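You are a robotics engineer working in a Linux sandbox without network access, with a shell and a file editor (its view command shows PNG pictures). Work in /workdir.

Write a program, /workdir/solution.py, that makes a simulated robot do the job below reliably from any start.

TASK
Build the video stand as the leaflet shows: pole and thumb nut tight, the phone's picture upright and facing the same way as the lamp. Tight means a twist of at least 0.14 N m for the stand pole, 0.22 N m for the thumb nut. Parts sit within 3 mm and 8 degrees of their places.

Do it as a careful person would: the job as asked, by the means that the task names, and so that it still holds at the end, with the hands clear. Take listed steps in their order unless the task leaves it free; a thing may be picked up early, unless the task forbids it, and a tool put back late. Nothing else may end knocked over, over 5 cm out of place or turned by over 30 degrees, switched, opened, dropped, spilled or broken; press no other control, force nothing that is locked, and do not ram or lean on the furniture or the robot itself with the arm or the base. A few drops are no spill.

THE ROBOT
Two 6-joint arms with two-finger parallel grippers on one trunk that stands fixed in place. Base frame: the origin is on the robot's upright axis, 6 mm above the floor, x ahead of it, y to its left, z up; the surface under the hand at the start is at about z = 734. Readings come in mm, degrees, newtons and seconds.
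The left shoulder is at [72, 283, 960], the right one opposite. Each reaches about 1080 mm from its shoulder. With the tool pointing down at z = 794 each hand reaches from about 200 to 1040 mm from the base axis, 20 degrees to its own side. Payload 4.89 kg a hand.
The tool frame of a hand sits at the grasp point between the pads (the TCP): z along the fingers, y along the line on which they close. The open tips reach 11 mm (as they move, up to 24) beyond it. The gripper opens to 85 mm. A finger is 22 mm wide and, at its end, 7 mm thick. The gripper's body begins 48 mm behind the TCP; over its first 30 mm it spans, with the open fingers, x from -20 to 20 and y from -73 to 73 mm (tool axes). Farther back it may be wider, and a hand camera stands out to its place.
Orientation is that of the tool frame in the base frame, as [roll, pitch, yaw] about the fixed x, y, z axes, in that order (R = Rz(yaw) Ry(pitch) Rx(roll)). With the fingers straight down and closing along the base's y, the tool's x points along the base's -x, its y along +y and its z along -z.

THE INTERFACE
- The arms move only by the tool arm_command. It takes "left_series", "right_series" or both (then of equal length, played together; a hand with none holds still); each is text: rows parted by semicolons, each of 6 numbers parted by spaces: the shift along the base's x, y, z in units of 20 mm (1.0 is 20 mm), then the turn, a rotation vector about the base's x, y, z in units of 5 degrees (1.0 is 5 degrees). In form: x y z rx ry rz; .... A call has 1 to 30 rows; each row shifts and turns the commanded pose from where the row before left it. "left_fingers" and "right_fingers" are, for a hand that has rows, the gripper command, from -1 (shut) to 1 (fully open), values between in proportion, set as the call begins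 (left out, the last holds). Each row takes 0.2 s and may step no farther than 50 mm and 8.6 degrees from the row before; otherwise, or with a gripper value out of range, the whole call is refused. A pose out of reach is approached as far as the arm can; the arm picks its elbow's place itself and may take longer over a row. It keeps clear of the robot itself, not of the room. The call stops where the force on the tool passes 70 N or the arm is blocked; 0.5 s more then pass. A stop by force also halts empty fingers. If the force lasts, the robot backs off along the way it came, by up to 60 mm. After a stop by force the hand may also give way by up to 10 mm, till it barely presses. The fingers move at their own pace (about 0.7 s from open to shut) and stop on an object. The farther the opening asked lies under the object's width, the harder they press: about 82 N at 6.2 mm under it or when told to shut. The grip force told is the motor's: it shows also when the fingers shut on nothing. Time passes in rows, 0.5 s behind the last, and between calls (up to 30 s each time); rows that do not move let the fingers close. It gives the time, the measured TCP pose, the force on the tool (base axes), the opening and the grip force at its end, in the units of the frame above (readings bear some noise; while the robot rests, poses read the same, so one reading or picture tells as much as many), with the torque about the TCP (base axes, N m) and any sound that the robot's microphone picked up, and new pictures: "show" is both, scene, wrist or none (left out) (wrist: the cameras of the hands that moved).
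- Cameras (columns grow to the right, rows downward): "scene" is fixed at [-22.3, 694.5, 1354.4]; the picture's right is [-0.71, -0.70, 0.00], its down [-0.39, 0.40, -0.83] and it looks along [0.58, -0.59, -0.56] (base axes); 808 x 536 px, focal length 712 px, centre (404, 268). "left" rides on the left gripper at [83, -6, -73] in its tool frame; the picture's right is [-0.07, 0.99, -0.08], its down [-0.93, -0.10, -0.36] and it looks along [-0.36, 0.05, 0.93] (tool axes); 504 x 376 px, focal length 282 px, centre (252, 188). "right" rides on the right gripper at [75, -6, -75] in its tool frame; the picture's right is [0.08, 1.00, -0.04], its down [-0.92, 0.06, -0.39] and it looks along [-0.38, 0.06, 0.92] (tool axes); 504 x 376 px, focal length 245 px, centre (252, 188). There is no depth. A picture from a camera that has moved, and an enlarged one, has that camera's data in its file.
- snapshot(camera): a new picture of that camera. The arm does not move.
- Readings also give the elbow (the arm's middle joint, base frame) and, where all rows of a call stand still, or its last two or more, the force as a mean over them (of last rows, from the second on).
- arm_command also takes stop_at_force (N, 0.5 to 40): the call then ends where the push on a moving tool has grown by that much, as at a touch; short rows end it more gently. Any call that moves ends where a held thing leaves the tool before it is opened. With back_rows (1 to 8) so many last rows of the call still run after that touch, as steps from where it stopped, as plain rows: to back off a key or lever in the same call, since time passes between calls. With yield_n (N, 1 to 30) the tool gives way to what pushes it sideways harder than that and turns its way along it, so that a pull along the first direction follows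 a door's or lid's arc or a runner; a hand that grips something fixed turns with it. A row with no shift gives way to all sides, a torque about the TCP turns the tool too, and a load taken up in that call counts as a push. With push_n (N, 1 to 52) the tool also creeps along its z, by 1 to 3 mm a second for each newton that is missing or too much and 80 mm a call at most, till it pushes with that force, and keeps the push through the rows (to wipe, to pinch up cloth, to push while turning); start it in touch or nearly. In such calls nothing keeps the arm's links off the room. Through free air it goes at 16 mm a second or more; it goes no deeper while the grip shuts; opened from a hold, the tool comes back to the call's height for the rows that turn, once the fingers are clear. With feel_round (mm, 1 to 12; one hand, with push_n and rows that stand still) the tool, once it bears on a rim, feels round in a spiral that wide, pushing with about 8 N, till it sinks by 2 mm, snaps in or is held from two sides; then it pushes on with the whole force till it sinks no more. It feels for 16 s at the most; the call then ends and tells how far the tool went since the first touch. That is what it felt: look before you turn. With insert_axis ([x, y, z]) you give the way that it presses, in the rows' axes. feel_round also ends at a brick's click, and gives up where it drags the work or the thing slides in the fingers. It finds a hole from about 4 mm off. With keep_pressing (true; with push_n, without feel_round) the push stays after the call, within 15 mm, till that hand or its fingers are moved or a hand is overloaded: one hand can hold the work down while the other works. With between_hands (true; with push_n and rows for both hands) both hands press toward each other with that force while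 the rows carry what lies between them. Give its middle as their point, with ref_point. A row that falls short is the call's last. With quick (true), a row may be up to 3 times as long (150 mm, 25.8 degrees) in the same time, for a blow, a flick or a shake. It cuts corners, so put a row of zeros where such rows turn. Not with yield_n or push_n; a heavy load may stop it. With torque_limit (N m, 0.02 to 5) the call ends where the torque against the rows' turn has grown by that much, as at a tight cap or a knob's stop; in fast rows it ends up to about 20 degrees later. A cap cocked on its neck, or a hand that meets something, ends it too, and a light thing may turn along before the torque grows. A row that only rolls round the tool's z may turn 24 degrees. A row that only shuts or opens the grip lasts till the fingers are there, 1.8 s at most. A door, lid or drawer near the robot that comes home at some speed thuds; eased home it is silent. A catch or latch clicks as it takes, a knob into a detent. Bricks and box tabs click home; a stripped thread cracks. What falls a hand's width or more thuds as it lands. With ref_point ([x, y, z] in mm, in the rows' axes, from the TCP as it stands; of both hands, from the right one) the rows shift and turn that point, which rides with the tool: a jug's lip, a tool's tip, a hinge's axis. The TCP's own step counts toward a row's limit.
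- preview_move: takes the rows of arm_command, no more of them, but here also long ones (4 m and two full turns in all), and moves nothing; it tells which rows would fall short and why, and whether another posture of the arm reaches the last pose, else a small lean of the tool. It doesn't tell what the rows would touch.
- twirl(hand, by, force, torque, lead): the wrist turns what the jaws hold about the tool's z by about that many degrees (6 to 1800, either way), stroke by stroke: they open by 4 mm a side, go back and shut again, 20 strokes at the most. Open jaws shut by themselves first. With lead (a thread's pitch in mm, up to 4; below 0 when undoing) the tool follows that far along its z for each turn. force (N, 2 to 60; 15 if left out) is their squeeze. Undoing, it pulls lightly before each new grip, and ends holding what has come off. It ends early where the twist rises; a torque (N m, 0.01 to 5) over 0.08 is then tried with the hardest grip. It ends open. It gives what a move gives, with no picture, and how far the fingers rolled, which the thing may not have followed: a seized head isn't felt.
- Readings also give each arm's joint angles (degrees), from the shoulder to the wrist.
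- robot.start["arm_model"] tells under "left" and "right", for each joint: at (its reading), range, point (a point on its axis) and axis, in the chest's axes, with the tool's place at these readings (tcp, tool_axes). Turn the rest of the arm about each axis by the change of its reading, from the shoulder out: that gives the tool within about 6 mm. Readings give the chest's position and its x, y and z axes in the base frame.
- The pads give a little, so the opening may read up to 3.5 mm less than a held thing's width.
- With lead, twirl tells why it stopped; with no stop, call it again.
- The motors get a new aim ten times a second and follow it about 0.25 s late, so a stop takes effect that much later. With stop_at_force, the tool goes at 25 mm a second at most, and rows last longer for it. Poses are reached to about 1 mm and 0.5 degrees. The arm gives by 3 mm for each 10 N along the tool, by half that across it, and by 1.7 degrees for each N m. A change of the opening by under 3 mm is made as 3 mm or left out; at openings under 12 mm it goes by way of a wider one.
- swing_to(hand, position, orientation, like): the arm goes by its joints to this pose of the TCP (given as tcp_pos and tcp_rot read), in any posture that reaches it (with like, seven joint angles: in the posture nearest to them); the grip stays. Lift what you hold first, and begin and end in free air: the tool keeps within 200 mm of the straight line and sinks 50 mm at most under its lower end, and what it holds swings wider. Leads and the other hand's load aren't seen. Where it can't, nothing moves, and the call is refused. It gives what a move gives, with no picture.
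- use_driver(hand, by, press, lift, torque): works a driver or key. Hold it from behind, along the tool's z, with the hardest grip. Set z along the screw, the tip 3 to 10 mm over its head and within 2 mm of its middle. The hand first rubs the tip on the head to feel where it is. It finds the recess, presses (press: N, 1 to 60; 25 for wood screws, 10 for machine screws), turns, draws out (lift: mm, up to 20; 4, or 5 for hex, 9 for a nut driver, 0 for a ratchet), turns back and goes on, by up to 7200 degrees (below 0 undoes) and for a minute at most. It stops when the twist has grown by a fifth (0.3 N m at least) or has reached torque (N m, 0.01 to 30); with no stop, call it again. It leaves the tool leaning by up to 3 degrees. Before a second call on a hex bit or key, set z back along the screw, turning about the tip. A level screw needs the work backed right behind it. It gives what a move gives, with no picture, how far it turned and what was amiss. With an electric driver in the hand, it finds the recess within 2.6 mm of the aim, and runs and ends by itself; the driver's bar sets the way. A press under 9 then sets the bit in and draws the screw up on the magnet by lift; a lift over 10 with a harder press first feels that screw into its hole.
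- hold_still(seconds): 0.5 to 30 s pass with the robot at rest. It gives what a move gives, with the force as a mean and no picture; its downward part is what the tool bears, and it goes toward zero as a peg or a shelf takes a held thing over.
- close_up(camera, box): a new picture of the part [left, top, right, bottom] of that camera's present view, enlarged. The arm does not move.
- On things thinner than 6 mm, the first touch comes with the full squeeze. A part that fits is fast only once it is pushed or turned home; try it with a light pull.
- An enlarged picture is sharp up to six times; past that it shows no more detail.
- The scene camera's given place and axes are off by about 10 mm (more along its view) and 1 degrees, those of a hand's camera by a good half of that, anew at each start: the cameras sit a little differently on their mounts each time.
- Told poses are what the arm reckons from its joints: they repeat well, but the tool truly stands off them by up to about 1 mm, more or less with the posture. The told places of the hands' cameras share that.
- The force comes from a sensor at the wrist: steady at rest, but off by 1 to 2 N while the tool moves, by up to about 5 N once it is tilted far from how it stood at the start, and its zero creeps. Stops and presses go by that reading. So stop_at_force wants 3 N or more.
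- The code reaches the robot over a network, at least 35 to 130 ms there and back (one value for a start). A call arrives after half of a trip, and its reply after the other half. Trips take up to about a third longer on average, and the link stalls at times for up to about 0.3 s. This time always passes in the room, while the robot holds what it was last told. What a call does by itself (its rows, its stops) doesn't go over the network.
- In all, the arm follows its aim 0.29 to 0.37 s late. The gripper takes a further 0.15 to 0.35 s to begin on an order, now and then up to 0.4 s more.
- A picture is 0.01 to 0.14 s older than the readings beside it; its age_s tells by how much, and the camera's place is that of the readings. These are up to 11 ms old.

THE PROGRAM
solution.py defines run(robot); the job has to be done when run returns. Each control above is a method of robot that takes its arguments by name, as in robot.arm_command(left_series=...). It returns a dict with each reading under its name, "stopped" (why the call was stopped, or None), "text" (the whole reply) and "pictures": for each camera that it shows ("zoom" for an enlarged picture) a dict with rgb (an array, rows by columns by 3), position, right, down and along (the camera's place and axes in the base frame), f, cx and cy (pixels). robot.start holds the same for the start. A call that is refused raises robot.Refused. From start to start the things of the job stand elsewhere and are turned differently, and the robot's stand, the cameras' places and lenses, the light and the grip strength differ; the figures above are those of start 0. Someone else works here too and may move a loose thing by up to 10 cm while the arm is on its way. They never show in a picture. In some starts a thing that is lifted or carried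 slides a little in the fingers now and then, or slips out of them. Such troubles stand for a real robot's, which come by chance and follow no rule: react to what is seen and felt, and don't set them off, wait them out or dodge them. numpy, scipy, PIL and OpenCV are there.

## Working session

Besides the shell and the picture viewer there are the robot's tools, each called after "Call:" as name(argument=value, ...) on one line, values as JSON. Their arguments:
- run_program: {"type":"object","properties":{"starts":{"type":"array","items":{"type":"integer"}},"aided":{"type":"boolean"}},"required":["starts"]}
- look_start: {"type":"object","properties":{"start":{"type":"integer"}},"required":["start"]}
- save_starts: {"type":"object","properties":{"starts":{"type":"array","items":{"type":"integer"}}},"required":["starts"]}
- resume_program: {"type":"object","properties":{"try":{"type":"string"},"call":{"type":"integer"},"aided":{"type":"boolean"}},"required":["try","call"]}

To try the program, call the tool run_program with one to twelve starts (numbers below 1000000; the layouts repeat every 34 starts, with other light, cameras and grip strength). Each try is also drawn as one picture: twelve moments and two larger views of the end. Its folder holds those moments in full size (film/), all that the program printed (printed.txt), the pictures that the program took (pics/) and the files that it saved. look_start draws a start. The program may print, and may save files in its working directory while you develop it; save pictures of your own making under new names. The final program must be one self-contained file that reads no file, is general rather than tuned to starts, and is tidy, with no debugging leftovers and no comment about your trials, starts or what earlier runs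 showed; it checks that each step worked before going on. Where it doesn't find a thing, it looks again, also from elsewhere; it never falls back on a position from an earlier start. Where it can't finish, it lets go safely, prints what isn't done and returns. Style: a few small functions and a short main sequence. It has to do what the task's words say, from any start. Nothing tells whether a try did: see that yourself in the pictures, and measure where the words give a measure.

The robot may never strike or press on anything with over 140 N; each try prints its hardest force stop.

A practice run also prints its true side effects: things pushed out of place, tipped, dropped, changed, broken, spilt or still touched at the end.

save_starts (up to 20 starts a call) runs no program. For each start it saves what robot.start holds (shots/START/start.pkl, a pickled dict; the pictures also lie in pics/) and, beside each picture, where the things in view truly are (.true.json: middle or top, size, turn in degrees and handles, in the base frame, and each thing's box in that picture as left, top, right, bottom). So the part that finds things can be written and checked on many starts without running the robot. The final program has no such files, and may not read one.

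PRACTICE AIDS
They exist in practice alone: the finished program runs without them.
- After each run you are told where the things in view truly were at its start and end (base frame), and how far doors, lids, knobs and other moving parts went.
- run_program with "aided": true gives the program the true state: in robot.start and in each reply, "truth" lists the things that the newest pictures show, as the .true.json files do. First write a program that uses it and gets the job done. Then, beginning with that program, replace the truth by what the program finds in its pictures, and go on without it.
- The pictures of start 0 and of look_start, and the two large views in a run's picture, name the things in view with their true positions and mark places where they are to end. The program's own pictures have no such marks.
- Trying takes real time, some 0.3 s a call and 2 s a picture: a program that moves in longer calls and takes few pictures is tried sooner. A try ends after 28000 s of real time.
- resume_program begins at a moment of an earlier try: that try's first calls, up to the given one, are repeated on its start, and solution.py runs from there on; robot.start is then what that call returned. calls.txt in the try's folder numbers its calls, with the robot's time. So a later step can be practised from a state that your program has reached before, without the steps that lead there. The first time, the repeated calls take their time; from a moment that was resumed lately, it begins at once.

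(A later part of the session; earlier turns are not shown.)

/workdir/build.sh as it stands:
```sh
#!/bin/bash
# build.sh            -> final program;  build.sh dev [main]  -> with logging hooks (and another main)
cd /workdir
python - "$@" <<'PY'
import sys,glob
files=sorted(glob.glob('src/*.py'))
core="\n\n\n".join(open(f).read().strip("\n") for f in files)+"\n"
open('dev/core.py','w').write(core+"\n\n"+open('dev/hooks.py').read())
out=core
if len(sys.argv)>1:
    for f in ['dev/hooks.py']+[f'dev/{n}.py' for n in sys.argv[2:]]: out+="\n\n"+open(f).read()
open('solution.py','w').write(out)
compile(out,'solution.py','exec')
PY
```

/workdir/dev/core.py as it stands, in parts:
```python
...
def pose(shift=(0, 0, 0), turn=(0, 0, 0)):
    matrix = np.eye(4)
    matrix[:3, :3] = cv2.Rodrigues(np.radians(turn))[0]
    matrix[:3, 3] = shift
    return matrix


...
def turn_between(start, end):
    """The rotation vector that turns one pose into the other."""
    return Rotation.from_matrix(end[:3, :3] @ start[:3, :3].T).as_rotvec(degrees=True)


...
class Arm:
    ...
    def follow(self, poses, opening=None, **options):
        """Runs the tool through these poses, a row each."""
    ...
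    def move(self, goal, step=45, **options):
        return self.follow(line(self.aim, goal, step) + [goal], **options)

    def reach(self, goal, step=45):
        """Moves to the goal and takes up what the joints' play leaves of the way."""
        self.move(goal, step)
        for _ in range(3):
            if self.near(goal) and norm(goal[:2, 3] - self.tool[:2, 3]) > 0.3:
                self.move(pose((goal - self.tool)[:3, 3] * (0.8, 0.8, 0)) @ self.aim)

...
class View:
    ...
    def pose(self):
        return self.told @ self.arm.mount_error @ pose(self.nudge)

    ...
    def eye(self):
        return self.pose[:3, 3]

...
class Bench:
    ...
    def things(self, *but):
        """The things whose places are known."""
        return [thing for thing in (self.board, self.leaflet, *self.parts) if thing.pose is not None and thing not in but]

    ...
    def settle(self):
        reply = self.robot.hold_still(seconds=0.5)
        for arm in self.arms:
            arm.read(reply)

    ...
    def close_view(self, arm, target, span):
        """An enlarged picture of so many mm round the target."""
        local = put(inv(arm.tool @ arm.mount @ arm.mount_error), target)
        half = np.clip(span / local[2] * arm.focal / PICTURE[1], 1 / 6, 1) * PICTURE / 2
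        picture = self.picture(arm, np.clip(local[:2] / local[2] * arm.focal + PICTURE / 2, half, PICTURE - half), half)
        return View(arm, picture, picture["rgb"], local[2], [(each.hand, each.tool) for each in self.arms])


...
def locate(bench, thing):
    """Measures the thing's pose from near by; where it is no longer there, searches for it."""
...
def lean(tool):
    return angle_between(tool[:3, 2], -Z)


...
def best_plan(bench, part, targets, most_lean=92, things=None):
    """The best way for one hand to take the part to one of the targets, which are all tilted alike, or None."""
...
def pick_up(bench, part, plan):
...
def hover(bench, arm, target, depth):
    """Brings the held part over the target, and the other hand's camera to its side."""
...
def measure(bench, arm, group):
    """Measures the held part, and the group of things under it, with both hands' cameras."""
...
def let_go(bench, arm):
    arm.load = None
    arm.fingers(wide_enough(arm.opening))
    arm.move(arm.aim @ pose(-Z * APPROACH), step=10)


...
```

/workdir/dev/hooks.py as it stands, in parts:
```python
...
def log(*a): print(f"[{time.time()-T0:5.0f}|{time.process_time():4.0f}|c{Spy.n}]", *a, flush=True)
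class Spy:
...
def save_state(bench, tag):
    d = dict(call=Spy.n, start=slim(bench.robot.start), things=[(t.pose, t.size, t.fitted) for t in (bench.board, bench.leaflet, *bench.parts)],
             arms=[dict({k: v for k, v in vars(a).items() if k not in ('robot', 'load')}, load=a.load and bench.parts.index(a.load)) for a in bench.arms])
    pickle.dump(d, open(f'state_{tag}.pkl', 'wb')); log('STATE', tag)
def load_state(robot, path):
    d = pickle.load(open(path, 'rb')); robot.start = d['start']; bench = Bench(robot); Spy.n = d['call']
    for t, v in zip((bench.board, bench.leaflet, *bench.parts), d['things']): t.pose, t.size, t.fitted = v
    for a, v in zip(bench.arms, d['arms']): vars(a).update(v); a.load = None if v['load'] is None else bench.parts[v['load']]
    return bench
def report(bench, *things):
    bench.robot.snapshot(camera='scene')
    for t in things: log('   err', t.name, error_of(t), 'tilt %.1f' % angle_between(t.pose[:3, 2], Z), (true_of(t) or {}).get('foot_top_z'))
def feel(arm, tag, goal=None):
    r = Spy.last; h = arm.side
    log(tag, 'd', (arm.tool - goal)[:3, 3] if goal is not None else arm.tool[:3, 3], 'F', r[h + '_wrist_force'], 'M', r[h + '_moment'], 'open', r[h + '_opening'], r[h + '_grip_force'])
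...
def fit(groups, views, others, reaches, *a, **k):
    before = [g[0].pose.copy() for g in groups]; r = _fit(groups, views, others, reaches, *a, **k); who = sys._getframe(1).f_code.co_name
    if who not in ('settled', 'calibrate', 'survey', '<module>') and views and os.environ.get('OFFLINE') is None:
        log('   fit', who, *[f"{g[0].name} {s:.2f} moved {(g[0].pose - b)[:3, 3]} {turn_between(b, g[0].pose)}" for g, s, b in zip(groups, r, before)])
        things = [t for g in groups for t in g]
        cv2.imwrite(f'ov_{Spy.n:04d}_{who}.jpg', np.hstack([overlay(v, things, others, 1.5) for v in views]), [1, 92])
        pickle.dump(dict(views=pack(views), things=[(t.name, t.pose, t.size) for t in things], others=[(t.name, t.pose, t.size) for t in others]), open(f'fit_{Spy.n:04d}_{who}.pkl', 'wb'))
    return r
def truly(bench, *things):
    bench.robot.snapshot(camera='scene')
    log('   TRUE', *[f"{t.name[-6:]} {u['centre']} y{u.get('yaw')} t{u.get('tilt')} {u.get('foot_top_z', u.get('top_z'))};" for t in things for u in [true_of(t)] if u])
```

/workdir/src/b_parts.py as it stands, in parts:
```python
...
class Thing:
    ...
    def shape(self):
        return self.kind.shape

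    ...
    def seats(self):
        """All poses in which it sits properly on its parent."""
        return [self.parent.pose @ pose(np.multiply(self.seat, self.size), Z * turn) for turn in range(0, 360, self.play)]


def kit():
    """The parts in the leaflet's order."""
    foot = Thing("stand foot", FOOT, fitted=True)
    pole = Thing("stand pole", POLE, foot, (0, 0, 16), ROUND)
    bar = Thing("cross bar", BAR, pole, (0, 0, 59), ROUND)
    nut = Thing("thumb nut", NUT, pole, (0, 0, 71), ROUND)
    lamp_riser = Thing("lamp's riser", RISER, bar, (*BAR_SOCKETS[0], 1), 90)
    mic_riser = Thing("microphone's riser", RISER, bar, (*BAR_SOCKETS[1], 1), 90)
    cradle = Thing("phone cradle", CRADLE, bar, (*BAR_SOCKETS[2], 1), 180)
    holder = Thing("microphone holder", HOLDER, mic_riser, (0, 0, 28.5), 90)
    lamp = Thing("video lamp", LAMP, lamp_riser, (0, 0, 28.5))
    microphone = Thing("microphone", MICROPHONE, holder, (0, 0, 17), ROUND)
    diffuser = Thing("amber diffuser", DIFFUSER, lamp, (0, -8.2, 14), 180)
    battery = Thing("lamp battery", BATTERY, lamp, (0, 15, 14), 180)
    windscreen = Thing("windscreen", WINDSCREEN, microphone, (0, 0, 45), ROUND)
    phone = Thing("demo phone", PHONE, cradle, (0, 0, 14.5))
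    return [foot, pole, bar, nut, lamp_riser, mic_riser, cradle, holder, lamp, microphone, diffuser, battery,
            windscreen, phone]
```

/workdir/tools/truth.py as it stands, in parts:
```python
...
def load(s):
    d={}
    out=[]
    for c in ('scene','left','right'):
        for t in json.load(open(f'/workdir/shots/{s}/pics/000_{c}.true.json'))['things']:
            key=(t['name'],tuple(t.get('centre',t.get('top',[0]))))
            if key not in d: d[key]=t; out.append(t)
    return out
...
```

```bash
cd /workdir && cat src/e_bench.py src/f_search.py
```

```text
# ---------------------------------------------------------------- moving about and looking

TABLE_ABOUT = 734
PARK = np.array([330, 330, 1150])
CAMERA_SLANT = 25       # between a camera's axis and its tool's


def vantages(arm, target, bearings, slants, distances):
    """Tool poses from which the camera looks at the target along a bearing, slanted from the plumb line."""
    camera = arm.mount @ arm.mount_error
    for distance, slant, bearing, side in product(distances, slants, bearings, (1, -1)):
        tool = pose(turn=Z * (bearing + 90 - 90 * side)) @ pose(turn=Y * (180 + CAMERA_SLANT - side * slant))
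        yield pose(target - put(tool @ camera, distance * Z)) @ tool


class Space:
    """The free room among the table, some things and, if given, the other arm."""

    def __init__(self, bench, things, other=None):
        self.bench = bench
        bodies = [(thing.shape, thing.frame) for thing in things] + ([(other.hand, other.tool)] if other else [])
        points = np.vstack([put(frame, shape.cloud) for shape, frame in bodies])
        self.points = points[bench.height(points) > 1]
        self.tree = KDTree(self.points)
        self.balls = other.links(other.joints) if other else np.zeros((1, 3))

    def beside(self, shape, frame):
        """The least gap between a body and anything that stands on the table."""
        near = self.points[self.tree.query_ball_point(put(frame, shape.middle), shape.radius + 30)]
        return min(shape.gap(put(inv(frame), near)).min(initial=99), shape.gap(put(inv(frame), self.balls)).min() - LINK_RADIUS)

    def under(self, shape, frame):
        return self.bench.height(put(frame, shape.corners)).min()

    def round_links(self, arm, joints):
        """The least gap round the arm's links, which also keep to the robot's front and the board's surroundings."""
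        balls = arm.links(joints)
        gaps = [self.tree.query(balls, distance_upper_bound=200)[0], self.bench.height(balls),
                norm(balls[:, None] - self.balls, axis=2).min(1) - LINK_RADIUS,
                np.maximum(norm(balls[:, :2], axis=1) - 110, balls[:, 2] - arm.chest[2, 3] - 60)]
        if self.bench.board.pose is not None:
            local = put(inv(self.bench.board.pose), balls)
            gaps += [BOARD_HALF[0] + 380 - np.abs(local[:, 0]), BOARD_HALF[1] + 350 - local[:, 1]]
        return np.min(gaps) - LINK_RADIUS


class Bench:
    """The robot and what it knows of the things before it."""

    def __init__(self, robot):
        self.robot = robot
        self.arms = [Arm(robot, "left"), Arm(robot, "right")]
        self.board, self.leaflet, self.parts = Thing("work board", BOARD), Thing("leaflet", LEAFLET), kit()

    def other(self, arm):
        return self.arms[arm is self.arms[0]]

    def things(self, *but):
        """The things whose places are known."""
        return [thing for thing in (self.board, self.leaflet, *self.parts) if thing.pose is not None and thing not in but]

    def height(self, points):
        """How high each point is over the board or the table."""
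        if self.board.pose is None:
            return points[..., 2] - TABLE_ABOUT - BOARD_TOP
        local = put(inv(self.board.frame), points)
        return (local[..., 2] - BOARD_TOP * (np.abs(local[..., :2]) < BOARD_HALF - 0.5).all(-1)) * self.board.size

    def ground(self, points):
        """The places on the board or the table right under the points."""
        return points - self.height(points)[..., None] * Z

    def route(self, arm, goal, other=None):
        """Poses that take the hand to the goal, over whatever is in the way, or None."""
        if arm.solve(goal) is None:
            return None
        space = Space(self, self.things(arm.load), other)

        def room(tool):
            return min(gap(shape, tool @ frame) for shape, frame in arm.bodies for gap in (space.beside, space.under))
        margin = min(25, room(arm.aim) - 2, room(goal) - 2)
        if room(goal) < 2:
            return None
        for height in np.r_[0, min(arm.aim[2, 3], goal[2, 3]) + np.arange(50, 400, 50)]:
            rise, sink = (pose(Z * max(0, height - end[2, 3])) @ end for end in (arm.aim, goal))
            first, last = arm.solve(rise, arm.joints) if height else arm.joints, arm.solve(sink)
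            if first is None or last is None:
                continue
            swing = np.linspace(first, last, int(np.abs(last - first).max() / 3) + 2)
            stations = [arm.aim, rise, *(arm.forward(joints)[0] for joints in swing[1:-1]), sink, goal]
            if all(space.round_links(arm, joints) > 15 for joints in swing[:0:-3]) and all(
                    room(tool) >= margin for a, b in pairwise(stations) for tool in line(a, b, 25)):
                return in_rows(stations[:2]) + in_rows(stations[1:-1]) + in_rows(stations[-2:])
        return None

    def travel(self, arm, goals, opening=None):
        """Takes the hand to the first of the goals that it can get to; an idle arm makes way for it."""
        for goal in goals:
            route = self.route(arm, goal, self.other(arm))
            if not route and not self.other(arm).busy and self.route(arm, goal) and self.park(self.other(arm)):
                route = self.route(arm, goal, self.other(arm))
            if route:
                arm.follow(route, opening)
                self.settle()
                if arm.near(goal):
                    return True
                arm.barred.append(goal)
        return False

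    def park(self, arm):
        places = [pose(PARK * (1, arm.sign, 1) + shift, Y * 180) for shift in (0 * Z, 80 * Z, 120 * Y * arm.sign)]
        route = next(filter(None, (self.route(arm, place, self.other(arm)) for place in places)), None)
        if route and not arm.near(route[-1]):
            arm.follow(route + route[-1:])
        return bool(route)

    def settle(self):
        reply = self.robot.hold_still(seconds=0.5)
        for arm in self.arms:
            arm.read(reply)

    def picture(self, arm, centre, half):
        corners = np.r_[centre - half, centre + half].clip(0, np.tile(PICTURE, 2))
        return self.robot.close_up(camera=arm.side, box=corners.tolist())["pictures"]["zoom"]

    def wide_view(self, arm, distance):
        """All that the camera sees, in four enlarged tiles."""
        tiles = [[self.picture(arm, PICTURE * (x, y) / 4, PICTURE / 4) for y in (1, 3)] for x in (1, 3)]
        image = joined(*(joined(upper["rgb"], lower["rgb"]).swapaxes(0, 1) for upper, lower in tiles)).swapaxes(0, 1)
        if arm.white is None:
            arm.white = colour_cast(image)
        return View(arm, tiles[0][0], image, distance, [(each.hand, each.tool) for each in self.arms])

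    def close_view(self, arm, target, span):
        """An enlarged picture of so many mm round the target."""
        local = put(inv(arm.tool @ arm.mount @ arm.mount_error), target)
        half = np.clip(span / local[2] * arm.focal / PICTURE[1], 1 / 6, 1) * PICTURE / 2
        picture = self.picture(arm, np.clip(local[:2] / local[2] * arm.focal + PICTURE / 2, half, PICTURE - half), half)
        return View(arm, picture, picture["rgb"], local[2], [(each.hand, each.tool) for each in self.arms])


# ---------------------------------------------------------------- finding things

LIKELY = 0.25       # the least likeness at which a thing counts as seen
WORK_AREA = (-480, -220), (480, 290)
ROUNDS = (8, 6, 4, 3, 2, 1.5)


def find_board(bench):
    """A first pose of the board, from the beige that both cameras see from high up."""
    xs, ys = np.mgrid[100:1000:3, -600:600:3]
    plane = np.dstack([xs, ys, np.full(xs.shape, TABLE_ABOUT + BOARD_TOP)])
    views = []
    for arm in bench.arms:
        bench.travel(arm, vantages(arm, np.array([580, 180 * arm.sign, TABLE_ABOUT]), (0,), (5, 15), (560, 500, 450)))
        views.append(bench.wide_view(arm, 500))
    beige = sum(view.sample(BEIGE, view.project(plane)).astype(int) for view in views) > 0
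    labels = ndimage.label(ndimage.binary_opening(beige, iterations=3))[0]
    sizes = np.bincount(labels[labels > 0])
    centre, sides, yaw = cv2.minAreaRect(plane[sizes[labels] > sizes.max() / 5][:, :2].astype(np.float32))
    yaw = (yaw + 90 * (sides[0] < sides[1])) % 180 - 180
    bench.board.pose, bench.board.size = pose((*centre, TABLE_ABOUT), Z * yaw), max(sides) / 2 / BOARD_HALF[0]
    return views


def sweep(bench, bearings):
    """Wide views of each half of the board and the table round it."""
    views = []
    for arm in bench.arms:
        bench.park(bench.other(arm))
        target, distance = put(bench.board.pose, np.array([-200 * arm.sign, 15, 0])), 1.5 * arm.focal
        for bearing in np.multiply(bearings, -arm.sign) + heading(bench.board.pose) + 90:
            if bench.travel(arm, vantages(arm, target, (bearing,), (27, 18, 9), (distance, distance + 50))):
                views.append(bench.wide_view(arm, distance))
    return views


def calibrate(bench, views):
    """Finds the board, the size of the set and how the cameras truly sit on the hands."""
    outline = replace(bench.board, kind=BOARD_OUTLINE)
    fit([[outline]], views, [], (30, 24, 18, 12, 8), calibrate=True)
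    bench.board = replace(outline, kind=BOARD)
    fit([[bench.board]], views, [], (8, 6, 6, 4, 4, 3, 2, 1.5), calibrate=True)
    for part in bench.parts:
        part.size = bench.board.size


def grid_over(bench, low, high):
    """Points over a stretch of the table, given by two corners in the board's frame."""
    points = np.moveaxis(np.mgrid[low[0]:high[0]:3, low[1]:high[1]:3, 0:1], 0, -1)
    return bench.ground(put(bench.board.pose, points)) + np.arange(3, 72, 3)[:, None] * Z


def settled(bench, guess, views):
    """The guess fitted to the pictures, in its tilt unless another is clearly better, with its likeness."""
    free, others = replace(guess), bench.things()
    tried = [(fit([[guess]], views, others, ROUNDS, level=[guess])[0], guess),
             (fit([[free]], views, others, ROUNDS[:3] + ROUNDS)[0] - 0.04, free)]
    score, thing = best_first(tried)[0]
    return score * (1 - 0.3 * ramp(abs(bench.height(put(thing.frame, thing.shape.corners)).min()), 4, 10)), thing


def match(bench, thing, blob, views):
    """The thing as it fits best in the blob, with its likeness."""
    middle = blob.mean(0)
    views = [view for view in views if view.shows(middle[None], [])[0]]
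    views = sorted(views, key=lambda view: norm(view.eye - middle) / view.focal)[:5]
    places = thinned(np.unique(bench.ground(blob).round(), axis=0), 500)
    ranked = best_first(guess for tilt in thing.kind.rests for guess in guesses(thing, tilt, views, places))
    return best_first([settled(bench, guess, views) for score, guess in ranked[:4] if score > 0] + [(0, thing)])[0]


def search(bench, wanted, views, grid):
    """Gives a pose to each missing one of the wanted things that the views show, from the largest to the smallest."""
    wanted = [thing for thing in wanted if thing.pose is None]
    chosen = {colour: coloured(colour, views, grid) for colour in {thing.shape.colours[0] for thing in wanted}}
    for thing in sorted(wanted, key=lambda thing: -thing.shape.radius):
        colour, length = thing.shape.colours[0], np.ptp(thing.shape.hulls[0].points, axis=0).max()
        large = [blob for blob in blobs(colour, views, grid, chosen[colour], bench.things())
                 if norm(np.ptp(blob, axis=0)) > 0.45 * length]
        score, best = best_first([match(bench, thing, blob, views) for blob in large[:5]] + [(0, thing)])[0]
        if score > LIKELY:
            thing.pose = best.pose


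def survey(bench):
    """Finds the board, the leaflet and the parts, looking again from elsewhere while any is missing."""
    views = find_board(bench) + sweep(bench, (0, 90, 180, -90))
    calibrate(bench, views)
    for bearings in (), (45, -45), (135, -135):
        views += sweep(bench, bearings) if bearings else []
        search(bench, [bench.leaflet], views, grid_over(bench, (-100, 170), (300, 380)))
        search(bench, bench.parts, views, grid_over(bench, *WORK_AREA))
        if all(thing.pose is not None for thing in (bench.leaflet, *bench.parts)):
            break
    fit([[thing] for thing in bench.things(bench.leaflet)], views, bench.things(), (3, 2, 1.5), True, level=bench.parts)


def go_and_see(bench, arm, points, eyes, slants, distance):
    """Takes the hand's camera to where it sees most of the points, from another side than those eyes do."""
    middle, other = points.mean(0), bench.other(arm)
    bodies = [(thing.shape, thing.frame) for thing in bench.things()
              if thing.shape.gap(put(inv(thing.frame), points)).max() > 1] + [(other.hand, other.tool)]

    def good(tool):
        eye = (tool @ arm.mount)[:3, 3]
        return (all(45 < angle_between(eye - middle, taken - middle) < 140 for taken in eyes)
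                and in_sight(points, eye, bodies).mean() > 0.55)
    bearings = np.multiply((-45, -15, -75, 15, -105, 45, -135, 90, 135, 180), arm.sign)
    return bench.travel(arm, filter(good, vantages(arm, middle, bearings, slants, (distance, distance + 90))), OPEN)


def close_views(bench, thing):
    """Two enlarged views of the thing from different sides, by the nearer hand if it can."""
    views, points, radius = [], put(thing.frame, thinned(thing.shape.cloud, 60)), thing.shape.radius
    for arm in sorted(bench.arms, key=lambda arm: -arm.sign * thing.middle[1]):
        while len(views) < 2 and not arm.busy and go_and_see(
                bench, arm, points, [view.eye for view in views], (50, 30), 170 + radius):
            views.append(bench.close_view(arm, thing.middle, 2 * radius + 40))
    return views


def locate(bench, thing):
    """Measures the thing's pose from near by; where it is no longer there, searches for it."""
    for attempt in range(4):
        if thing.pose is not None:
            views = close_views(bench, thing)
            spins = (0, 22, 45, 68) if thing.kind is HOLDER else (0,)
            score, best = best_first(settled(bench, replace(thing, pose=thing.pose @ pose(turn=Z * spin)), views)
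                                     for spin in spins)[0]
            thing.pose = best.pose if score > LIKELY else None
            if thing.pose is not None:
                return
        search(bench, [thing], sweep(bench, np.array([0, 100, -100]) + 30 * attempt), grid_over(bench, *WORK_AREA))
    raise Setback(f"the {thing.name} is nowhere to be seen")
```

```bash
cd /workdir && cat src/g_plan.py src/h_handle.py dev/exp.py dev/hooks.py dev/main_x.py
```

```text
# ---------------------------------------------------------------- choosing a grip

APPROACH = 35       # the straight last stretch to a grip, and the first one away from it


@dataclass
class Plan:
    arm: Arm
    hold: np.ndarray        # the part's pose in the tool frame
    target: np.ndarray      # the pose that the part is to get
    width: float
    squeeze: float
    cost: float

    @property
    def opening(self):
        return wide_enough(self.width)


def wide_enough(width):
    return min(round(width) + 10, OPEN)


def lean(tool):
    return angle_between(tool[:3, 2], -Z)


def holds(part, target, most_lean):
    """The ways to hold the part both as it lies and at the target, as (cost, grip, hold); the plainest first."""
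    found = []
    for rank, grip in enumerate(part.kind.grips):
        for yaw, flip, pitch, depth in product(grip.yaws, (-90, 90), range(0, 360, 15), grip.depths):
            tool = (pose(np.multiply(grip.point, part.size), X * grip.roll) @ pose(turn=Z * (yaw + flip))
                    @ pose(turn=Y * pitch) @ pose(Z * (depth * part.size - tip_reach(grip.width * part.size))))
            taking, leaving = lean(part.pose @ tool), lean(target @ tool)
            if taking < 70 and leaving < most_lean:
                cost = (taking / 30) ** 2 + (leaving / 30) ** 2 + leaving / 30 + 0.5 * rank + 0.7 * grip.depths.index(depth)
                found.append((cost + 4 * abs((part.pose @ tool)[2, 1]), grip, inv(tool)))
    return sorted(found, key=lambda item: item[0])


def strain(space, arm, hand, tool, lift):
    """The cost of working at this pose: it grows as the room shrinks and the arm twists, and is infinite where it can't."""
    stations = [tool, tool @ pose(-Z * APPROACH / 2), tool @ pose(-Z * APPROACH), pose(Z * lift) @ tool]
    room = space.beside(hand, tool) if space.under(hand, tool) > 0.8 else 0
    joints = arm.solve(tool) if room > 1 else None
    if joints is None or space.round_links(arm, joints) < 18:
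        return np.inf
    room = min(room, *(space.beside(hand, station) for station in stations[1:]))
    if room < 1 or any(arm.solve(station, joints) is None for station in stations[2:]):
        return np.inf
    return 12 / min(room, 12) - 1 + (joints[6] / 150) ** 4 + ((joints[5] - 90) / 60) ** 4 + ramp(-arm.sign * tool[1, 3], -100, 300)


def best_plan(bench, part, targets, most_lean=92, things=None):
    """The best way for one hand to take the part to one of the targets, which are all tilted alike, or None."""
    space, best, known = Space(bench, things or bench.things(part)), None, {}

    def cost_at(arm, width, tool):
        key = arm.side, width, tuple((tool * (30, 30, 30, 1)).round().ravel())
        if key not in known:
            known[key] = strain(space, arm, hand_shape(round(width), wide_enough(width)), tool, part.kind.depth + 15)
        return known[key]
    for plain, grip, hold in holds(part, targets[0], most_lean):
        width = grip.width * part.size
        if best and plain > best.cost:
            break
        if hand_shape(round(width) + 4).gap(put(hold, part.shape.cloud * part.size)).min() < 0:
            continue
        for arm in bench.arms:
            taking = plain + cost_at(arm, width, part.pose @ inv(hold))
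            for target in targets if taking < (best.cost if best else np.inf) else ():
                cost = taking + cost_at(arm, width, target @ inv(hold)) + norm(turn_between(part.pose, target)) / 900
                if cost < (best.cost if best else np.inf):
                    best = Plan(arm, hold, target, width, grip.squeeze, cost)
    return best


# ---------------------------------------------------------------- handling the parts

HOVER = 12          # how far over its seat's rim a part is measured


def pick_up(bench, part, plan):
    arm, tool = plan.arm, part.pose @ inv(plan.hold)
    if not bench.travel(arm, [tool @ pose(-Z * APPROACH)], plan.opening):
        raise Setback(f"the hand did not get to the {part.name}")
    seen = replace(part)
    score, = fit([[seen]], [bench.close_view(arm, part.middle, 2 * part.shape.radius + 30)], bench.things(), (3, 2, 1.5), level=[seen])
    if score < 0.7 * LIKELY or not alike(seen.pose, part.pose, 5, 12):
        raise Setback(f"the {part.name} is no longer where it was")
    arm.reach(tool @ pose(-Z * (APPROACH - 6)))
    arm.move(arm.aim @ pose(Z * (APPROACH - 6)), stop_at_force=8)
    if not arm.near(tool):
        raise Setback(f"the fingers met something beside the {part.name}")
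    arm.fingers(plan.width - plan.squeeze)
    if not -4.5 < arm.opening - plan.width < 2:
        raise Setback(f"the fingers missed the {part.name}")
    arm.load, arm.hold = part, plan.hold
    way_out = part.pose[:3, 2] if part.pose[2, 2] > 0.98 else Z
    arm.move(pose(way_out * 25) @ arm.aim, step=8)


def hover(bench, arm, target, depth):
    """Brings the held part over the target, and the other hand's camera to its side."""
    part = arm.load
    if not bench.travel(arm, [pose(Z * (depth + HOVER)) @ target @ inv(arm.hold)]):
        raise Setback(f"the hand did not get the {part.name} to its place")
    low = part.shape.cloud[(part.shape.cloud[:, 2] < 11) & (np.abs(part.shape.cloud[:, 0]) < 40)]
    go_and_see(bench, bench.other(arm), put(part.frame, thinned(low, 60)), [(arm.tool @ arm.mount)[:3, 3]], (68, 55), 270)


def measure(bench, arm, group):
    """Measures the held part, and the group of things under it, with both hands' cameras."""
    part = arm.load
    views = [bench.close_view(each, part.pose[:3, 3] - 6 * Z, 1.2 * part.shape.radius + 65) for each in bench.arms]
    scores = fit([[part], group] if group else [[part]], views, bench.things(), (5, 4, 3, 2, 1.5, 1, 1), level=group)
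    arm.hold = inv(arm.tool) @ part.pose
    return scores


def let_go(bench, arm):
    arm.load = None
    arm.fingers(wide_enough(arm.opening))
    arm.move(arm.aim @ pose(-Z * APPROACH), step=10)


def free_places(bench, part):
    """Upright poses for the part at a few roomy places on the board."""
    places = put(bench.board.frame, np.mgrid[-280:281:20, -100:101:20, BOARD_TOP:BOARD_TOP + 1].reshape(3, -1).T)
    taken = KDTree(Space(bench, bench.things(part)).points[:, :2])
    worth = taken.query(places[:, :2])[0].clip(0, 70 + part.shape.radius / 2) - norm(places - (540, part.middle[1] / 2, 0), axis=1) / 6
    chosen = []
    for place in places[np.argsort(-worth)]:
        if len(chosen) < 3 and all(norm(place - other) > 80 for other in chosen):
            chosen.append(place)
    return [pose(place, Z * turn) for place in chosen for turn in range(0, 360, 30)]


def set_down(bench, arm, target):
    hover(bench, arm, target, 10)
    measure(bench, arm, [])
    arm.move(pose(Z * 5) @ target @ inv(arm.hold))
    arm.move(pose(-Z * 8) @ arm.aim, step=1, stop_at_force=4)
    let_go(bench, arm)


def bring(bench, part, seats, most=92):
    locate(bench, part); report(bench, part)
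    plan = best_plan(bench, part, seats, most); arm = plan.arm; log('==', part.name, plan.arm.side, plan.cost)
    pick_up(bench, part, plan); rel = inv(part.parent.pose) @ plan.target
    group = [part.parent] + [p for p in bench.parts if p.fitted and p is not part.parent]
    hover(bench, arm, plan.target, part.kind.depth); measure(bench, arm, group); report(bench, part, part.parent)
    goal = part.parent.pose @ rel @ inv(arm.hold)
    arm.reach(pose(Z * (part.kind.depth + 4)) @ goal); feel(arm, 'above', goal)
    arm.move(pose(-Z * (part.kind.depth + 12)) @ arm.aim, step=1.5, stop_at_force=5); feel(arm, 'touch', goal); truly(bench, part, part.parent)
    return arm, goal
def inspect(bench, arm, part):
    views = [bench.close_view(each, part.pose[:3, 3], 1.2 * part.shape.radius + 50) for each in bench.arms]
    fit([[part], [part.parent]], views, bench.things(), (4, 3, 2, 1.5, 1, 1)); part.fitted = True
    rel = inv(part.parent.frame) @ part.frame; log('   REL', part.name, rel[:3, 3], turn_between(np.eye(4), rel))
# ================================================================ dev hooks
import time, pickle, os, sys, json
np.set_printoptions(precision=1, suppress=True, linewidth=220)
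T0 = time.time()
def log(*a): print(f"[{time.time()-T0:5.0f}|{time.process_time():4.0f}|c{Spy.n}]", *a, flush=True)
class Spy:
    n = 0; truth = {}; last = None
    def __init__(s, robot):
        s._r = robot; s.Refused = robot.Refused; s.start = dict(robot.start); s.note(robot.start)
    def note(s, r):
        ts = r.get('truth') or []
        for name in {t['name'] for t in ts}:
            new = [t for t in ts if t['name'] == name]
            if name == 'riser' and len(new) == 1:
                old = Spy.truth.get(name, [])
                old = sorted(old, key=lambda t: -norm(np.subtract(t['centre'], new[0]['centre'])))[:1]
                new += [t for t in old if norm(np.subtract(t['centre'], new[0]['centre'])) > 15]
            Spy.truth[name] = new
    def __getattr__(s, name):
        def call(**kw):
            r = getattr(s._r, name)(**kw); Spy.n += 1; s.note(r); Spy.last = r
            if name not in ('close_up', 'snapshot'):
                extra = [l for l in r['text'].split('\n') if l and not l.startswith(('t:', 'left_', 'right_', 'chest', 'left joints allow', 'right joints allow', 'truth'))]
                if extra: log('   <', name, [k for k in kw if 'series' not in k], ' | '.join(extra)[:400])
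            return r
        return call
def pack(views):
    return [dict(side=v.arm.side, told=v.told, focal=v.focal, centre=v.centre, grain=v.grain, white=v.arm.white, mount_error=v.arm.mount_error,
                 png=cv2.imencode('.png', v.image)[1], hands=[(OPENING.get(id(s), 85), f) for s, f in v.hands]) for v in views]
OPENING = {}
_hand_shape = hand_shape
def hand_shape(*o):
    s = _hand_shape(*o); OPENING[id(s)] = o[0]; return s
def slim(start):
    st = dict(start); st['pictures'] = {k: dict(v, rgb=None) for k, v in start['pictures'].items()}; return st
def overlay(view, things, others=(), zoom=1, colour=(0, 255, 255)):
    im = cv2.resize(view.image[..., ::-1], None, fx=zoom, fy=zoom, interpolation=cv2.INTER_CUBIC)
    for t in things:
        if t.pose is None or not view.covers(t): continue
        pts = put(t.frame, t.shape.seen_edges(put(inv(t.frame), view.eye), 900)[0])
        pts = pts[view.shows(pts, [o for o in others if o.name != t.name])]
        for u in ((view.project(pts) + .5) * zoom - .5).round().astype(int): im[u[1], u[0]] = colour
    return im
def true_of(thing, truth=None):
    name = 'riser' if 'riser' in thing.name else {'leaflet': 'video stand leaflet', 'work board': 'beige work board'}.get(thing.name, thing.name)
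    ts = (truth or Spy.truth).get(name)
    return min(ts, key=lambda t: norm(t['centre'] - thing.middle)) if ts else None
def error_of(thing, truth=None):
    t = true_of(thing, truth)
    if t is None: return None
    d = thing.middle - t['centre']; sym = thing.kind.symmetry; tilt = angle_between(thing.pose[:3, 2], Z)
    dy = 0 if sym == ROUND or t.get('tilt', 0) > 10 else (heading(thing.pose) - t['yaw'] + sym / 2) % sym - sym / 2
    return np.r_[d, dy, tilt - t.get('tilt', 0)]
def save_state(bench, tag):
    d = dict(call=Spy.n, start=slim(bench.robot.start), things=[(t.pose, t.size, t.fitted) for t in (bench.board, bench.leaflet, *bench.parts)],
             arms=[dict({k: v for k, v in vars(a).items() if k not in ('robot', 'load')}, load=a.load and bench.parts.index(a.load)) for a in bench.arms])
    pickle.dump(d, open(f'state_{tag}.pkl', 'wb')); log('STATE', tag)
def load_state(robot, path):
    d = pickle.load(open(path, 'rb')); robot.start = d['start']; bench = Bench(robot); Spy.n = d['call']
    for t, v in zip((bench.board, bench.leaflet, *bench.parts), d['things']): t.pose, t.size, t.fitted = v
    for a, v in zip(bench.arms, d['arms']): vars(a).update(v); a.load = None if v['load'] is None else bench.parts[v['load']]
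    return bench
def report(bench, *things):
    bench.robot.snapshot(camera='scene')
    for t in things: log('   err', t.name, error_of(t), 'tilt %.1f' % angle_between(t.pose[:3, 2], Z), (true_of(t) or {}).get('foot_top_z'))
def feel(arm, tag, goal=None):
    r = Spy.last; h = arm.side
    log(tag, 'd', (arm.tool - goal)[:3, 3] if goal is not None else arm.tool[:3, 3], 'F', r[h + '_wrist_force'], 'M', r[h + '_moment'], 'open', r[h + '_opening'], r[h + '_grip_force'])
_fit = fit; SHOT = [0]
def fit(groups, views, others, reaches, *a, **k):
    before = [g[0].pose.copy() for g in groups]; r = _fit(groups, views, others, reaches, *a, **k); who = sys._getframe(1).f_code.co_name
    if who not in ('settled', 'calibrate', 'survey', '<module>') and views and os.environ.get('OFFLINE') is None:
        log('   fit', who, *[f"{g[0].name} {s:.2f} moved {(g[0].pose - b)[:3, 3]} {turn_between(b, g[0].pose)}" for g, s, b in zip(groups, r, before)])
        things = [t for g in groups for t in g]
        cv2.imwrite(f'ov_{Spy.n:04d}_{who}.jpg', np.hstack([overlay(v, things, others, 1.5) for v in views]), [1, 92])
        pickle.dump(dict(views=pack(views), things=[(t.name, t.pose, t.size) for t in things], others=[(t.name, t.pose, t.size) for t in others]), open(f'fit_{Spy.n:04d}_{who}.pkl', 'wb'))
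    return r
def truly(bench, *things):
    bench.robot.snapshot(camera='scene')
    log('   TRUE', *[f"{t.name[-6:]} {u['centre']} y{u.get('yaw')} t{u.get('tilt')} {u.get('foot_top_z', u.get('top_z'))};" for t in things for u in [true_of(t)] if u])
def run(robot):
    robot = Spy(robot); bench = load_state(robot, '/workdir/runs/013_start10/state_pole.pkl')
    foot, pole, bar, nut = bench.parts[:4]; arm = bench.arms[0]
    let_go(bench, arm); bench.settle(); pole.pose = foot.pose @ pose(Z * 17); inspect(bench, arm, pole)
    arm, goal = bring(bench, bar, [min(bar.seats(), key=lambda s: norm(turn_between(s, bench.board.pose)))])
    arm.follow([arm.aim] * 3, push_n=10); feel(arm, 'push', goal); truly(bench, bar, pole)
    let_go(bench, arm); bench.settle(); inspect(bench, arm, bar); truly(bench, bar, pole); save_state(bench, 'bar')
    arm, goal = bring(bench, nut, nut.seats(), 3); save_state(bench, 'nut_touch')
    arm.follow([arm.aim @ pose(turn=Z * 8 * i) for i in range(1, 12)], push_n=8, torque_limit=0.3); feel(arm, 'turned', goal)
    for i in range(6):
        r = arm.read(robot.twirl(hand=arm.side, by=720, force=30, torque=0.1, lead=1.25)); feel(arm, 'twirl', goal); truly(bench, nut, bar, pole, foot)
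        if r['stopped']: break
    save_state(bench, 'nut_snug')
    arm.fingers(0)
    for i in range(8):
        r = arm.follow([arm.aim @ pose(turn=Z * 2 * i) for i in range(1, 4)], push_n=20, torque_limit=0.4); feel(arm, 'tighten', goal); truly(bench, nut, bar, pole, foot)
        if abs(r[arm.side + '_moment'][2]) > 0.35 or r['stopped']: break
    let_go(bench, arm); bench.settle(); inspect(bench, arm, nut); save_state(bench, 'nut')
```

View /workdir/start0/pics/000_scene.png

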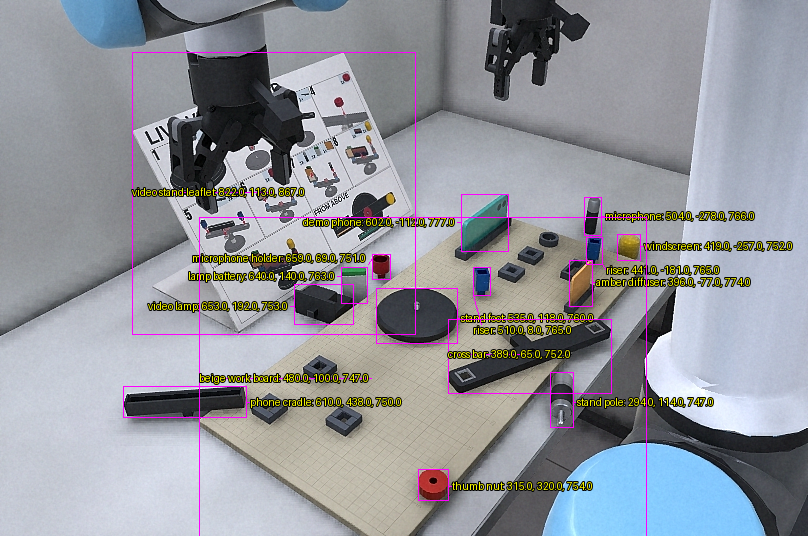

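```bash
cd /workdir && ls view | tail -50; ls runs; cat shots/10/pics/*scene*.true.json | python -c "
import json,sys
d=json.load(sys.stdin)
for t in (d if isinstance(d,list) else d.get('things',d)): print(t)
"
```

```text
a.png
b.png
003_start0
004_start8
005_start8
006_start8
007_start8
008_start8
009_start16
009_start21
010_start0
010_start16
011_start0
011_start1
011_start10
011_start16
011_start2
011_start21
011_start24
011_start3
011_start33
011_start4
011_start8
011_start9
012_start10
013_start10
014_start10
{'name': 'stand foot', 'centre': [526.0, -28.0, 765.0], 'size': [109.0, 109.0, 26.0], 'yaw': -98.0, 'tilt': 0, 'foot_top_z': [751.0, 778.0], 'box': [400, 251, 480, 310]}
{'name': 'cross bar', 'centre': [405.0, -23.0, 757.0], 'size': [232.0, 70.0, 11.0], 'yaw': 91.0, 'tilt': 0, 'foot_top_z': [751.0, 763.0], 'box': [493, 259, 572, 384]}
{'name': 'riser', 'centre': [616.0, -136.0, 759.0], 'size': [19.0, 19.0, 38.0], 'yaw': 33.0, 'tilt': 0, 'foot_top_z': [740.0, 778.0], 'box': [410, 204, 424, 230]}
{'name': 'riser', 'centre': [568.0, -306.0, 770.0], 'size': [19.0, 19.0, 38.0], 'yaw': -56.0, 'tilt': 0, 'foot_top_z': [751.0, 789.0], 'box': [483, 152, 498, 175]}
{'name': 'phone cradle', 'centre': [528.0, 171.0, 767.0], 'size': [133.0, 16.0, 30.0], 'yaw': 176.0, 'tilt': 0, 'foot_top_z': [751.0, 782.0], 'box': [315, 338, 417, 403]}
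{'name': 'demo phone', 'centre': [531.0, -275.0, 782.0], 'size': [124.0, 8.0, 60.0], 'yaw': 82.0, 'tilt': 0, 'foot_top_z': [751.0, 812.0], 'box': [482, 143, 528, 204]}
{'name': 'video lamp', 'centre': [686.0, 185.0, 768.0], 'size': [66.0, 37.0, 56.0], 'yaw': -160.0, 'tilt': 0, 'foot_top_z': [740.0, 797.0], 'box': [216, 314, 281, 357]}
{'name': 'amber diffuser', 'centre': [349.0, -189.0, 778.0], 'size': [58.0, 3.0, 54.0], 'yaw': -98.0, 'tilt': 3, 'foot_top_z': [751.0, 805.0], 'box': [591, 217, 614, 262]}
{'name': 'lamp battery', 'centre': [573.0, -207.0, 779.0], 'size': [34.0, 11.0, 55.0], 'yaw': 102.0, 'tilt': 0, 'foot_top_z': [751.0, 806.0], 'box': [457, 171, 470, 212]}
{'name': 'microphone holder', 'centre': [299.0, -198.0, 757.0], 'size': [26.0, 26.0, 33.0], 'yaw': 36.0, 'tilt': 2, 'foot_top_z': [740.0, 774.0], 'box': [626, 246, 648, 271]}
{'name': 'microphone', 'centre': [420.0, -385.0, 749.0], 'size': [19.0, 19.0, 61.0], 'yaw': 12.0, 'tilt': 90, 'foot_top_z': [736.0, 762.0], 'box': [584, 163, 599, 189]}
{'name': 'windscreen', 'centre': [368.0, -417.0, 757.0], 'corners': [[354.0, -412.0, 743.0], [362.0, -432.0, 760.0], [382.0, -424.0, 755.0], [375.0, -403.0, 760.0]], 'top_z': 775.0, 'box': [616, 160, 639, 185]}
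{'name': 'stand pole', 'centre': [669.0, 98.0, 752.0], 'size': [24.0, 24.0, 76.0], 'yaw': -41.0, 'tilt': 90, 'foot_top_z': [735.0, 770.0], 'box': [270, 292, 329, 320]}
{'name': 'thumb nut', 'centre': [379.0, 220.0, 759.0], 'size': [30.0, 30.0, 15.0], 'yaw': -54.0, 'tilt': 0, 'foot_top_z': [751.0, 767.0], 'box': [447, 443, 476, 473]}
{'name': 'beige work board', 'centre': [472.0, -46.0, 752.0], 'size': [621.0, 282.0, 24.0], 'yaw': -98.0, 'tilt': 0, 'foot_top_z': [740.0, 765.0], 'box': [245, 156, 663, 513]}
{'name': 'video stand leaflet', 'centre': [796.0, -82.0, 873.0], 'size': [420.0, 193.0, 265.0], 'yaw': -99.0, 'tilt': 0, 'foot_top_z': [740.0, 1006.0], 'box': [138, 26, 426, 314]}
```

```bash
cd /workdir && sed -i 's/pole = Thing("stand pole", POLE, foot, (0, 0, 16), ROUND)/pole = Thing("stand pole", POLE, foot, (0, 0, 18.2), ROUND)/' src/b_parts.py && cat > dev/exp.py <<'EOF'
def bring(bench, part, seats, most=92):
    locate(bench, part); report(bench, part)
    plan = best_plan(bench, part, seats, most); arm = plan.arm; log('==', part.name, plan.arm.side, plan.cost, 'width', plan.width, 'lean', lean(plan.target @ inv(plan.hold)))
    pick_up(bench, part, plan); feel(arm, 'held'); rel = inv(part.parent.pose) @ plan.target
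    group = [part.parent]
    hover(bench, arm, plan.target, part.kind.depth); measure(bench, arm, group); report(bench, part, part.parent)
    goal = part.parent.pose @ rel @ inv(arm.hold)
    arm.reach(pose(Z * (part.kind.depth + 4)) @ goal); feel(arm, 'above', goal)
    arm.move(pose(-Z * (part.kind.depth + 12)) @ arm.aim, step=1.5, stop_at_force=4); feel(arm, 'touch', goal); truly(bench, part, part.parent, bench.parts[0])
    return arm, goal
def inspect(bench, arm, part):
    views = [bench.close_view(each, part.middle, 2 * part.shape.radius + 40) for each in bench.arms]
    fit([[part]], views, bench.things(), (4, 3, 2, 1.5, 1, 1)); part.fitted = True
    rel = inv(part.parent.frame) @ part.frame; log('   REL', part.name, rel[:3, 3], turn_between(np.eye(4), rel))
EOF
cat > dev/main_x.py <<'EOF'
def run(robot):
    robot = Spy(robot); bench = load_state(robot, '/workdir/runs/014_start10/state_nut.pkl')
    foot, pole, bar, nut = bench.parts[:4]
    pole.pose = foot.pose @ pose(Z * 18.2 * pole.size)
    bar.pose = pose((pole.pose @ pose(Z * 59 * pole.size))[:3, 3], Z * -94)
    nut.pose = nut.seats()[0]
    for part in bench.parts[4:9]:
        arm, goal = bring(bench, part, part.seats())
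        for n in (3, 6, 10):
            arm.follow([arm.aim] * 3, push_n=n); feel(arm, f'push{n}', goal); truly(bench, part, part.parent, foot)
            if (arm.tool - goal)[2, 3] < -2.5: break
        let_go(bench, arm); bench.settle(); part.pose = goal @ arm.hold; inspect(bench, arm, part); truly(bench, part, part.parent, foot)
        save_state(bench, part.name.replace(' ', '_').replace("'", ''))
EOF
./build.sh dev exp main_x
```

```text
(no output)
```

Call:
resume_program(try="014_start10", call=219, aided=true)

```text
start 10: the program ran to its end; ended at 890 s after 209 calls; force stops 0; side effects: the hand isn't clear of vr lamp; picture: runs/015_start10/film.png
truly, at the start (base frame, mm): stand foot middle [526.0, -28.0, 765.0], turned -98.0 degrees; cross bar middle [405.0, -23.0, 757.0], turned 91.0 degrees; riser middle [616.0, -136.0, 759.0], turned 33.0 degrees; riser middle [568.0, -306.0, 770.0], turned -56.0 degrees; phone cradle middle [528.0, 171.0, 767.0], turned 176.0 degrees; demo phone middle [531.0, -275.0, 782.0], turned 82.0 degrees; video lamp middle [686.0, 185.0, 768.0], turned -160.0 degrees; amber diffuser middle [349.0, -189.0, 778.0], turned -98.0 degrees; lamp battery middle [573.0, -207.0, 779.0], turned 102.0 degrees; microphone holder middle [299.0, -198.0, 757.0], turned 36.0 degrees; microphone middle [420.0, -385.0, 749.0], turned 12.0 degrees; windscreen middle [368.0, -417.0, 757.0]; stand pole middle [669.0, 98.0, 752.0], turned -41.0 degrees; thumb nut middle [379.0, 220.0, 759.0], turned -54.0 degrees; beige work board middle [472.0, -46.0, 752.0], turned -98.0 degrees; video stand leaflet middle [796.0, -82.0, 873.0], turned -99.0 degrees
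truly, at the end (base frame, mm): stand foot middle [525.0, -29.0, 765.0], turned -106.0 degrees; cross bar middle [505.0, -28.0, 830.0], turned -94.0 degrees; riser middle [517.0, -128.0, 843.0], turned -4.0 degrees; riser middle [532.0, 69.0, 843.0], turned -94.0 degrees; phone cradle middle [480.0, -26.0, 840.0], turned 86.0 degrees; demo phone middle [531.0, -275.0, 782.0], turned 82.0 degrees; video lamp middle [532.0, 73.0, 879.0], turned -4.0 degrees; amber diffuser middle [350.0, -189.0, 778.0], turned -98.0 degrees; lamp battery middle [573.0, -207.0, 779.0], turned 102.0 degrees; microphone holder middle [517.0, -128.0, 868.0], turned -7.0 degrees; microphone middle [420.0, -385.0, 749.0], turned 12.0 degrees; windscreen middle [368.0, -417.0, 757.0]; stand pole middle [525.0, -29.0, 807.0], turned 59.0 degrees; thumb nut middle [525.0, -29.0, 843.0], turned 117.0 degrees; beige work board middle [472.0, -46.0, 752.0], turned -98.0 degrees; video stand leaflet middle [796.0, -82.0, 873.0], turned -99.0 degrees
 -0.2  0. ] tilt 0.0 [740.0, 797.0]
[  553|  10|c393] == video lamp left 0.5713106524662013 width 65.91139733786197 lean 0.285758028266223
[  557|  10|c396]    fit pick_up video lamp 0.40 moved [-0.5 -0.3  0.5] [ 0.   0.  -0.1]
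[  565|  10|c403] held d [684.4 189.8 811.3] F [-1.1, -0.3, -1.7] M [0.05, -0.15, 0.01] open 66.0 37.1
[  583|  11|c409]    fit measure video lamp 0.39 moved [-0.  -1.4 -1. ] [-3.5  0.1  0.2] lamp's riser 0.49 moved [-0.7 -0.   0.5] [0.  0.  0.3]
[  584|  11|c410]    err video lamp [-0.1  1.   0.9 -0.3  0.4] tilt 3.4 [872.0, 931.0]
[  584|  11|c410]    err lamp's riser [0.7 0.3 1.2 0.2 0.3] tilt 0.3 [825.0, 862.0]
[  588|  11|c414] above d [ 0.2  0.2 14.8] F [-0.9, -0.2, -0.8] M [0.03, -0.13, -0.01] open 66.0 37.3
[  594|  11|c415]    < arm_command ['stop_at_force'] stopped in row 15 (left hand): the force on the tool changed by as much as was asked; the commanded pose now lies on the row's line, as far along as the tool got
[  594|  11|c415] touch d [ 0.  -0.3 -0.7] F [-1.2, 0.6, 0.9] M [-0.08, -0.18, 0.01] open 66.0 37.5
[  595|  11|c416]    TRUE o lamp [532.0, 73.0, 880.0] y-4.0 t1 [851.0, 908.0];  riser [531.0, 69.0, 843.0] y-94.0 t0 [824.0, 862.0]; d foot [525.0, -29.0, 765.0] y-106.0 t0 [751.0, 778.0];
[  598|  11|c417] push3 d [ 0.1 -0.3 -0.7] F [-1.1, 0.3, 2.6] M [-0.05, -0.18, 0.0] open 66.0 37.1
[  599|  11|c418]    TRUE o lamp [532.0, 73.0, 879.0] y-4.0 t1 [851.0, 908.0];  riser [531.0, 69.0, 843.0] y-94.0 t0 [824.0, 862.0]; d foot [525.0, -29.0, 765.0] y-106.0 t0 [751.0, 778.0];
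[  602|  11|c419] push6 d [ 0.3 -0.4 -0.8] F [-1.0, 0.6, 5.5] M [0.04, -0.2, 0.01] open 66.0 37.1
[  603|  11|c420]    TRUE o lamp [532.0, 73.0, 879.0] y-4.0 t1 [851.0, 908.0];  riser [532.0, 69.0, 843.0] y-94.0 t1 [824.0, 862.0]; d foot [525.0, -29.0, 765.0] y-106.0 t0 [751.0, 778.0];
[  606|  11|c421] push10 d [ 0.4 -0.3 -0.9] F [-2.7, 1.4, 10.1] M [-0.01, -0.18, 0.0] open 66.0 36.7
[  607|  11|c422]    TRUE o lamp [532.0, 73.0, 879.0] y-4.0 t1 [851.0, 908.0];  riser [532.0, 69.0, 843.0] y-94.0 t1 [824.0, 862.0]; d foot [525.0, -29.0, 765.0] y-106.0 t0 [751.0, 778.0];
[  614|  12|c427]    fit inspect video lamp 0.43 moved [ 0.1 -0.7 -0.8] [-0.6 -0.   0.1]
[  614|  12|c427]    REL video lamp [ 0.1 -0.7 27.7] [-0.6 -0.1  0.1]
[  615|  12|c428]    TRUE o lamp [532.0, 73.0, 879.0] y-4.0 t0 [851.0, 908.0];  riser [532.0, 69.0, 843.0] y-94.0 t0 [824.0, 862.0]; d foot [525.0, -29.0, 765.0] y-106.0 t0 [751.0, 778.0];
[  615|  12|c428] STATE video_lamp
```

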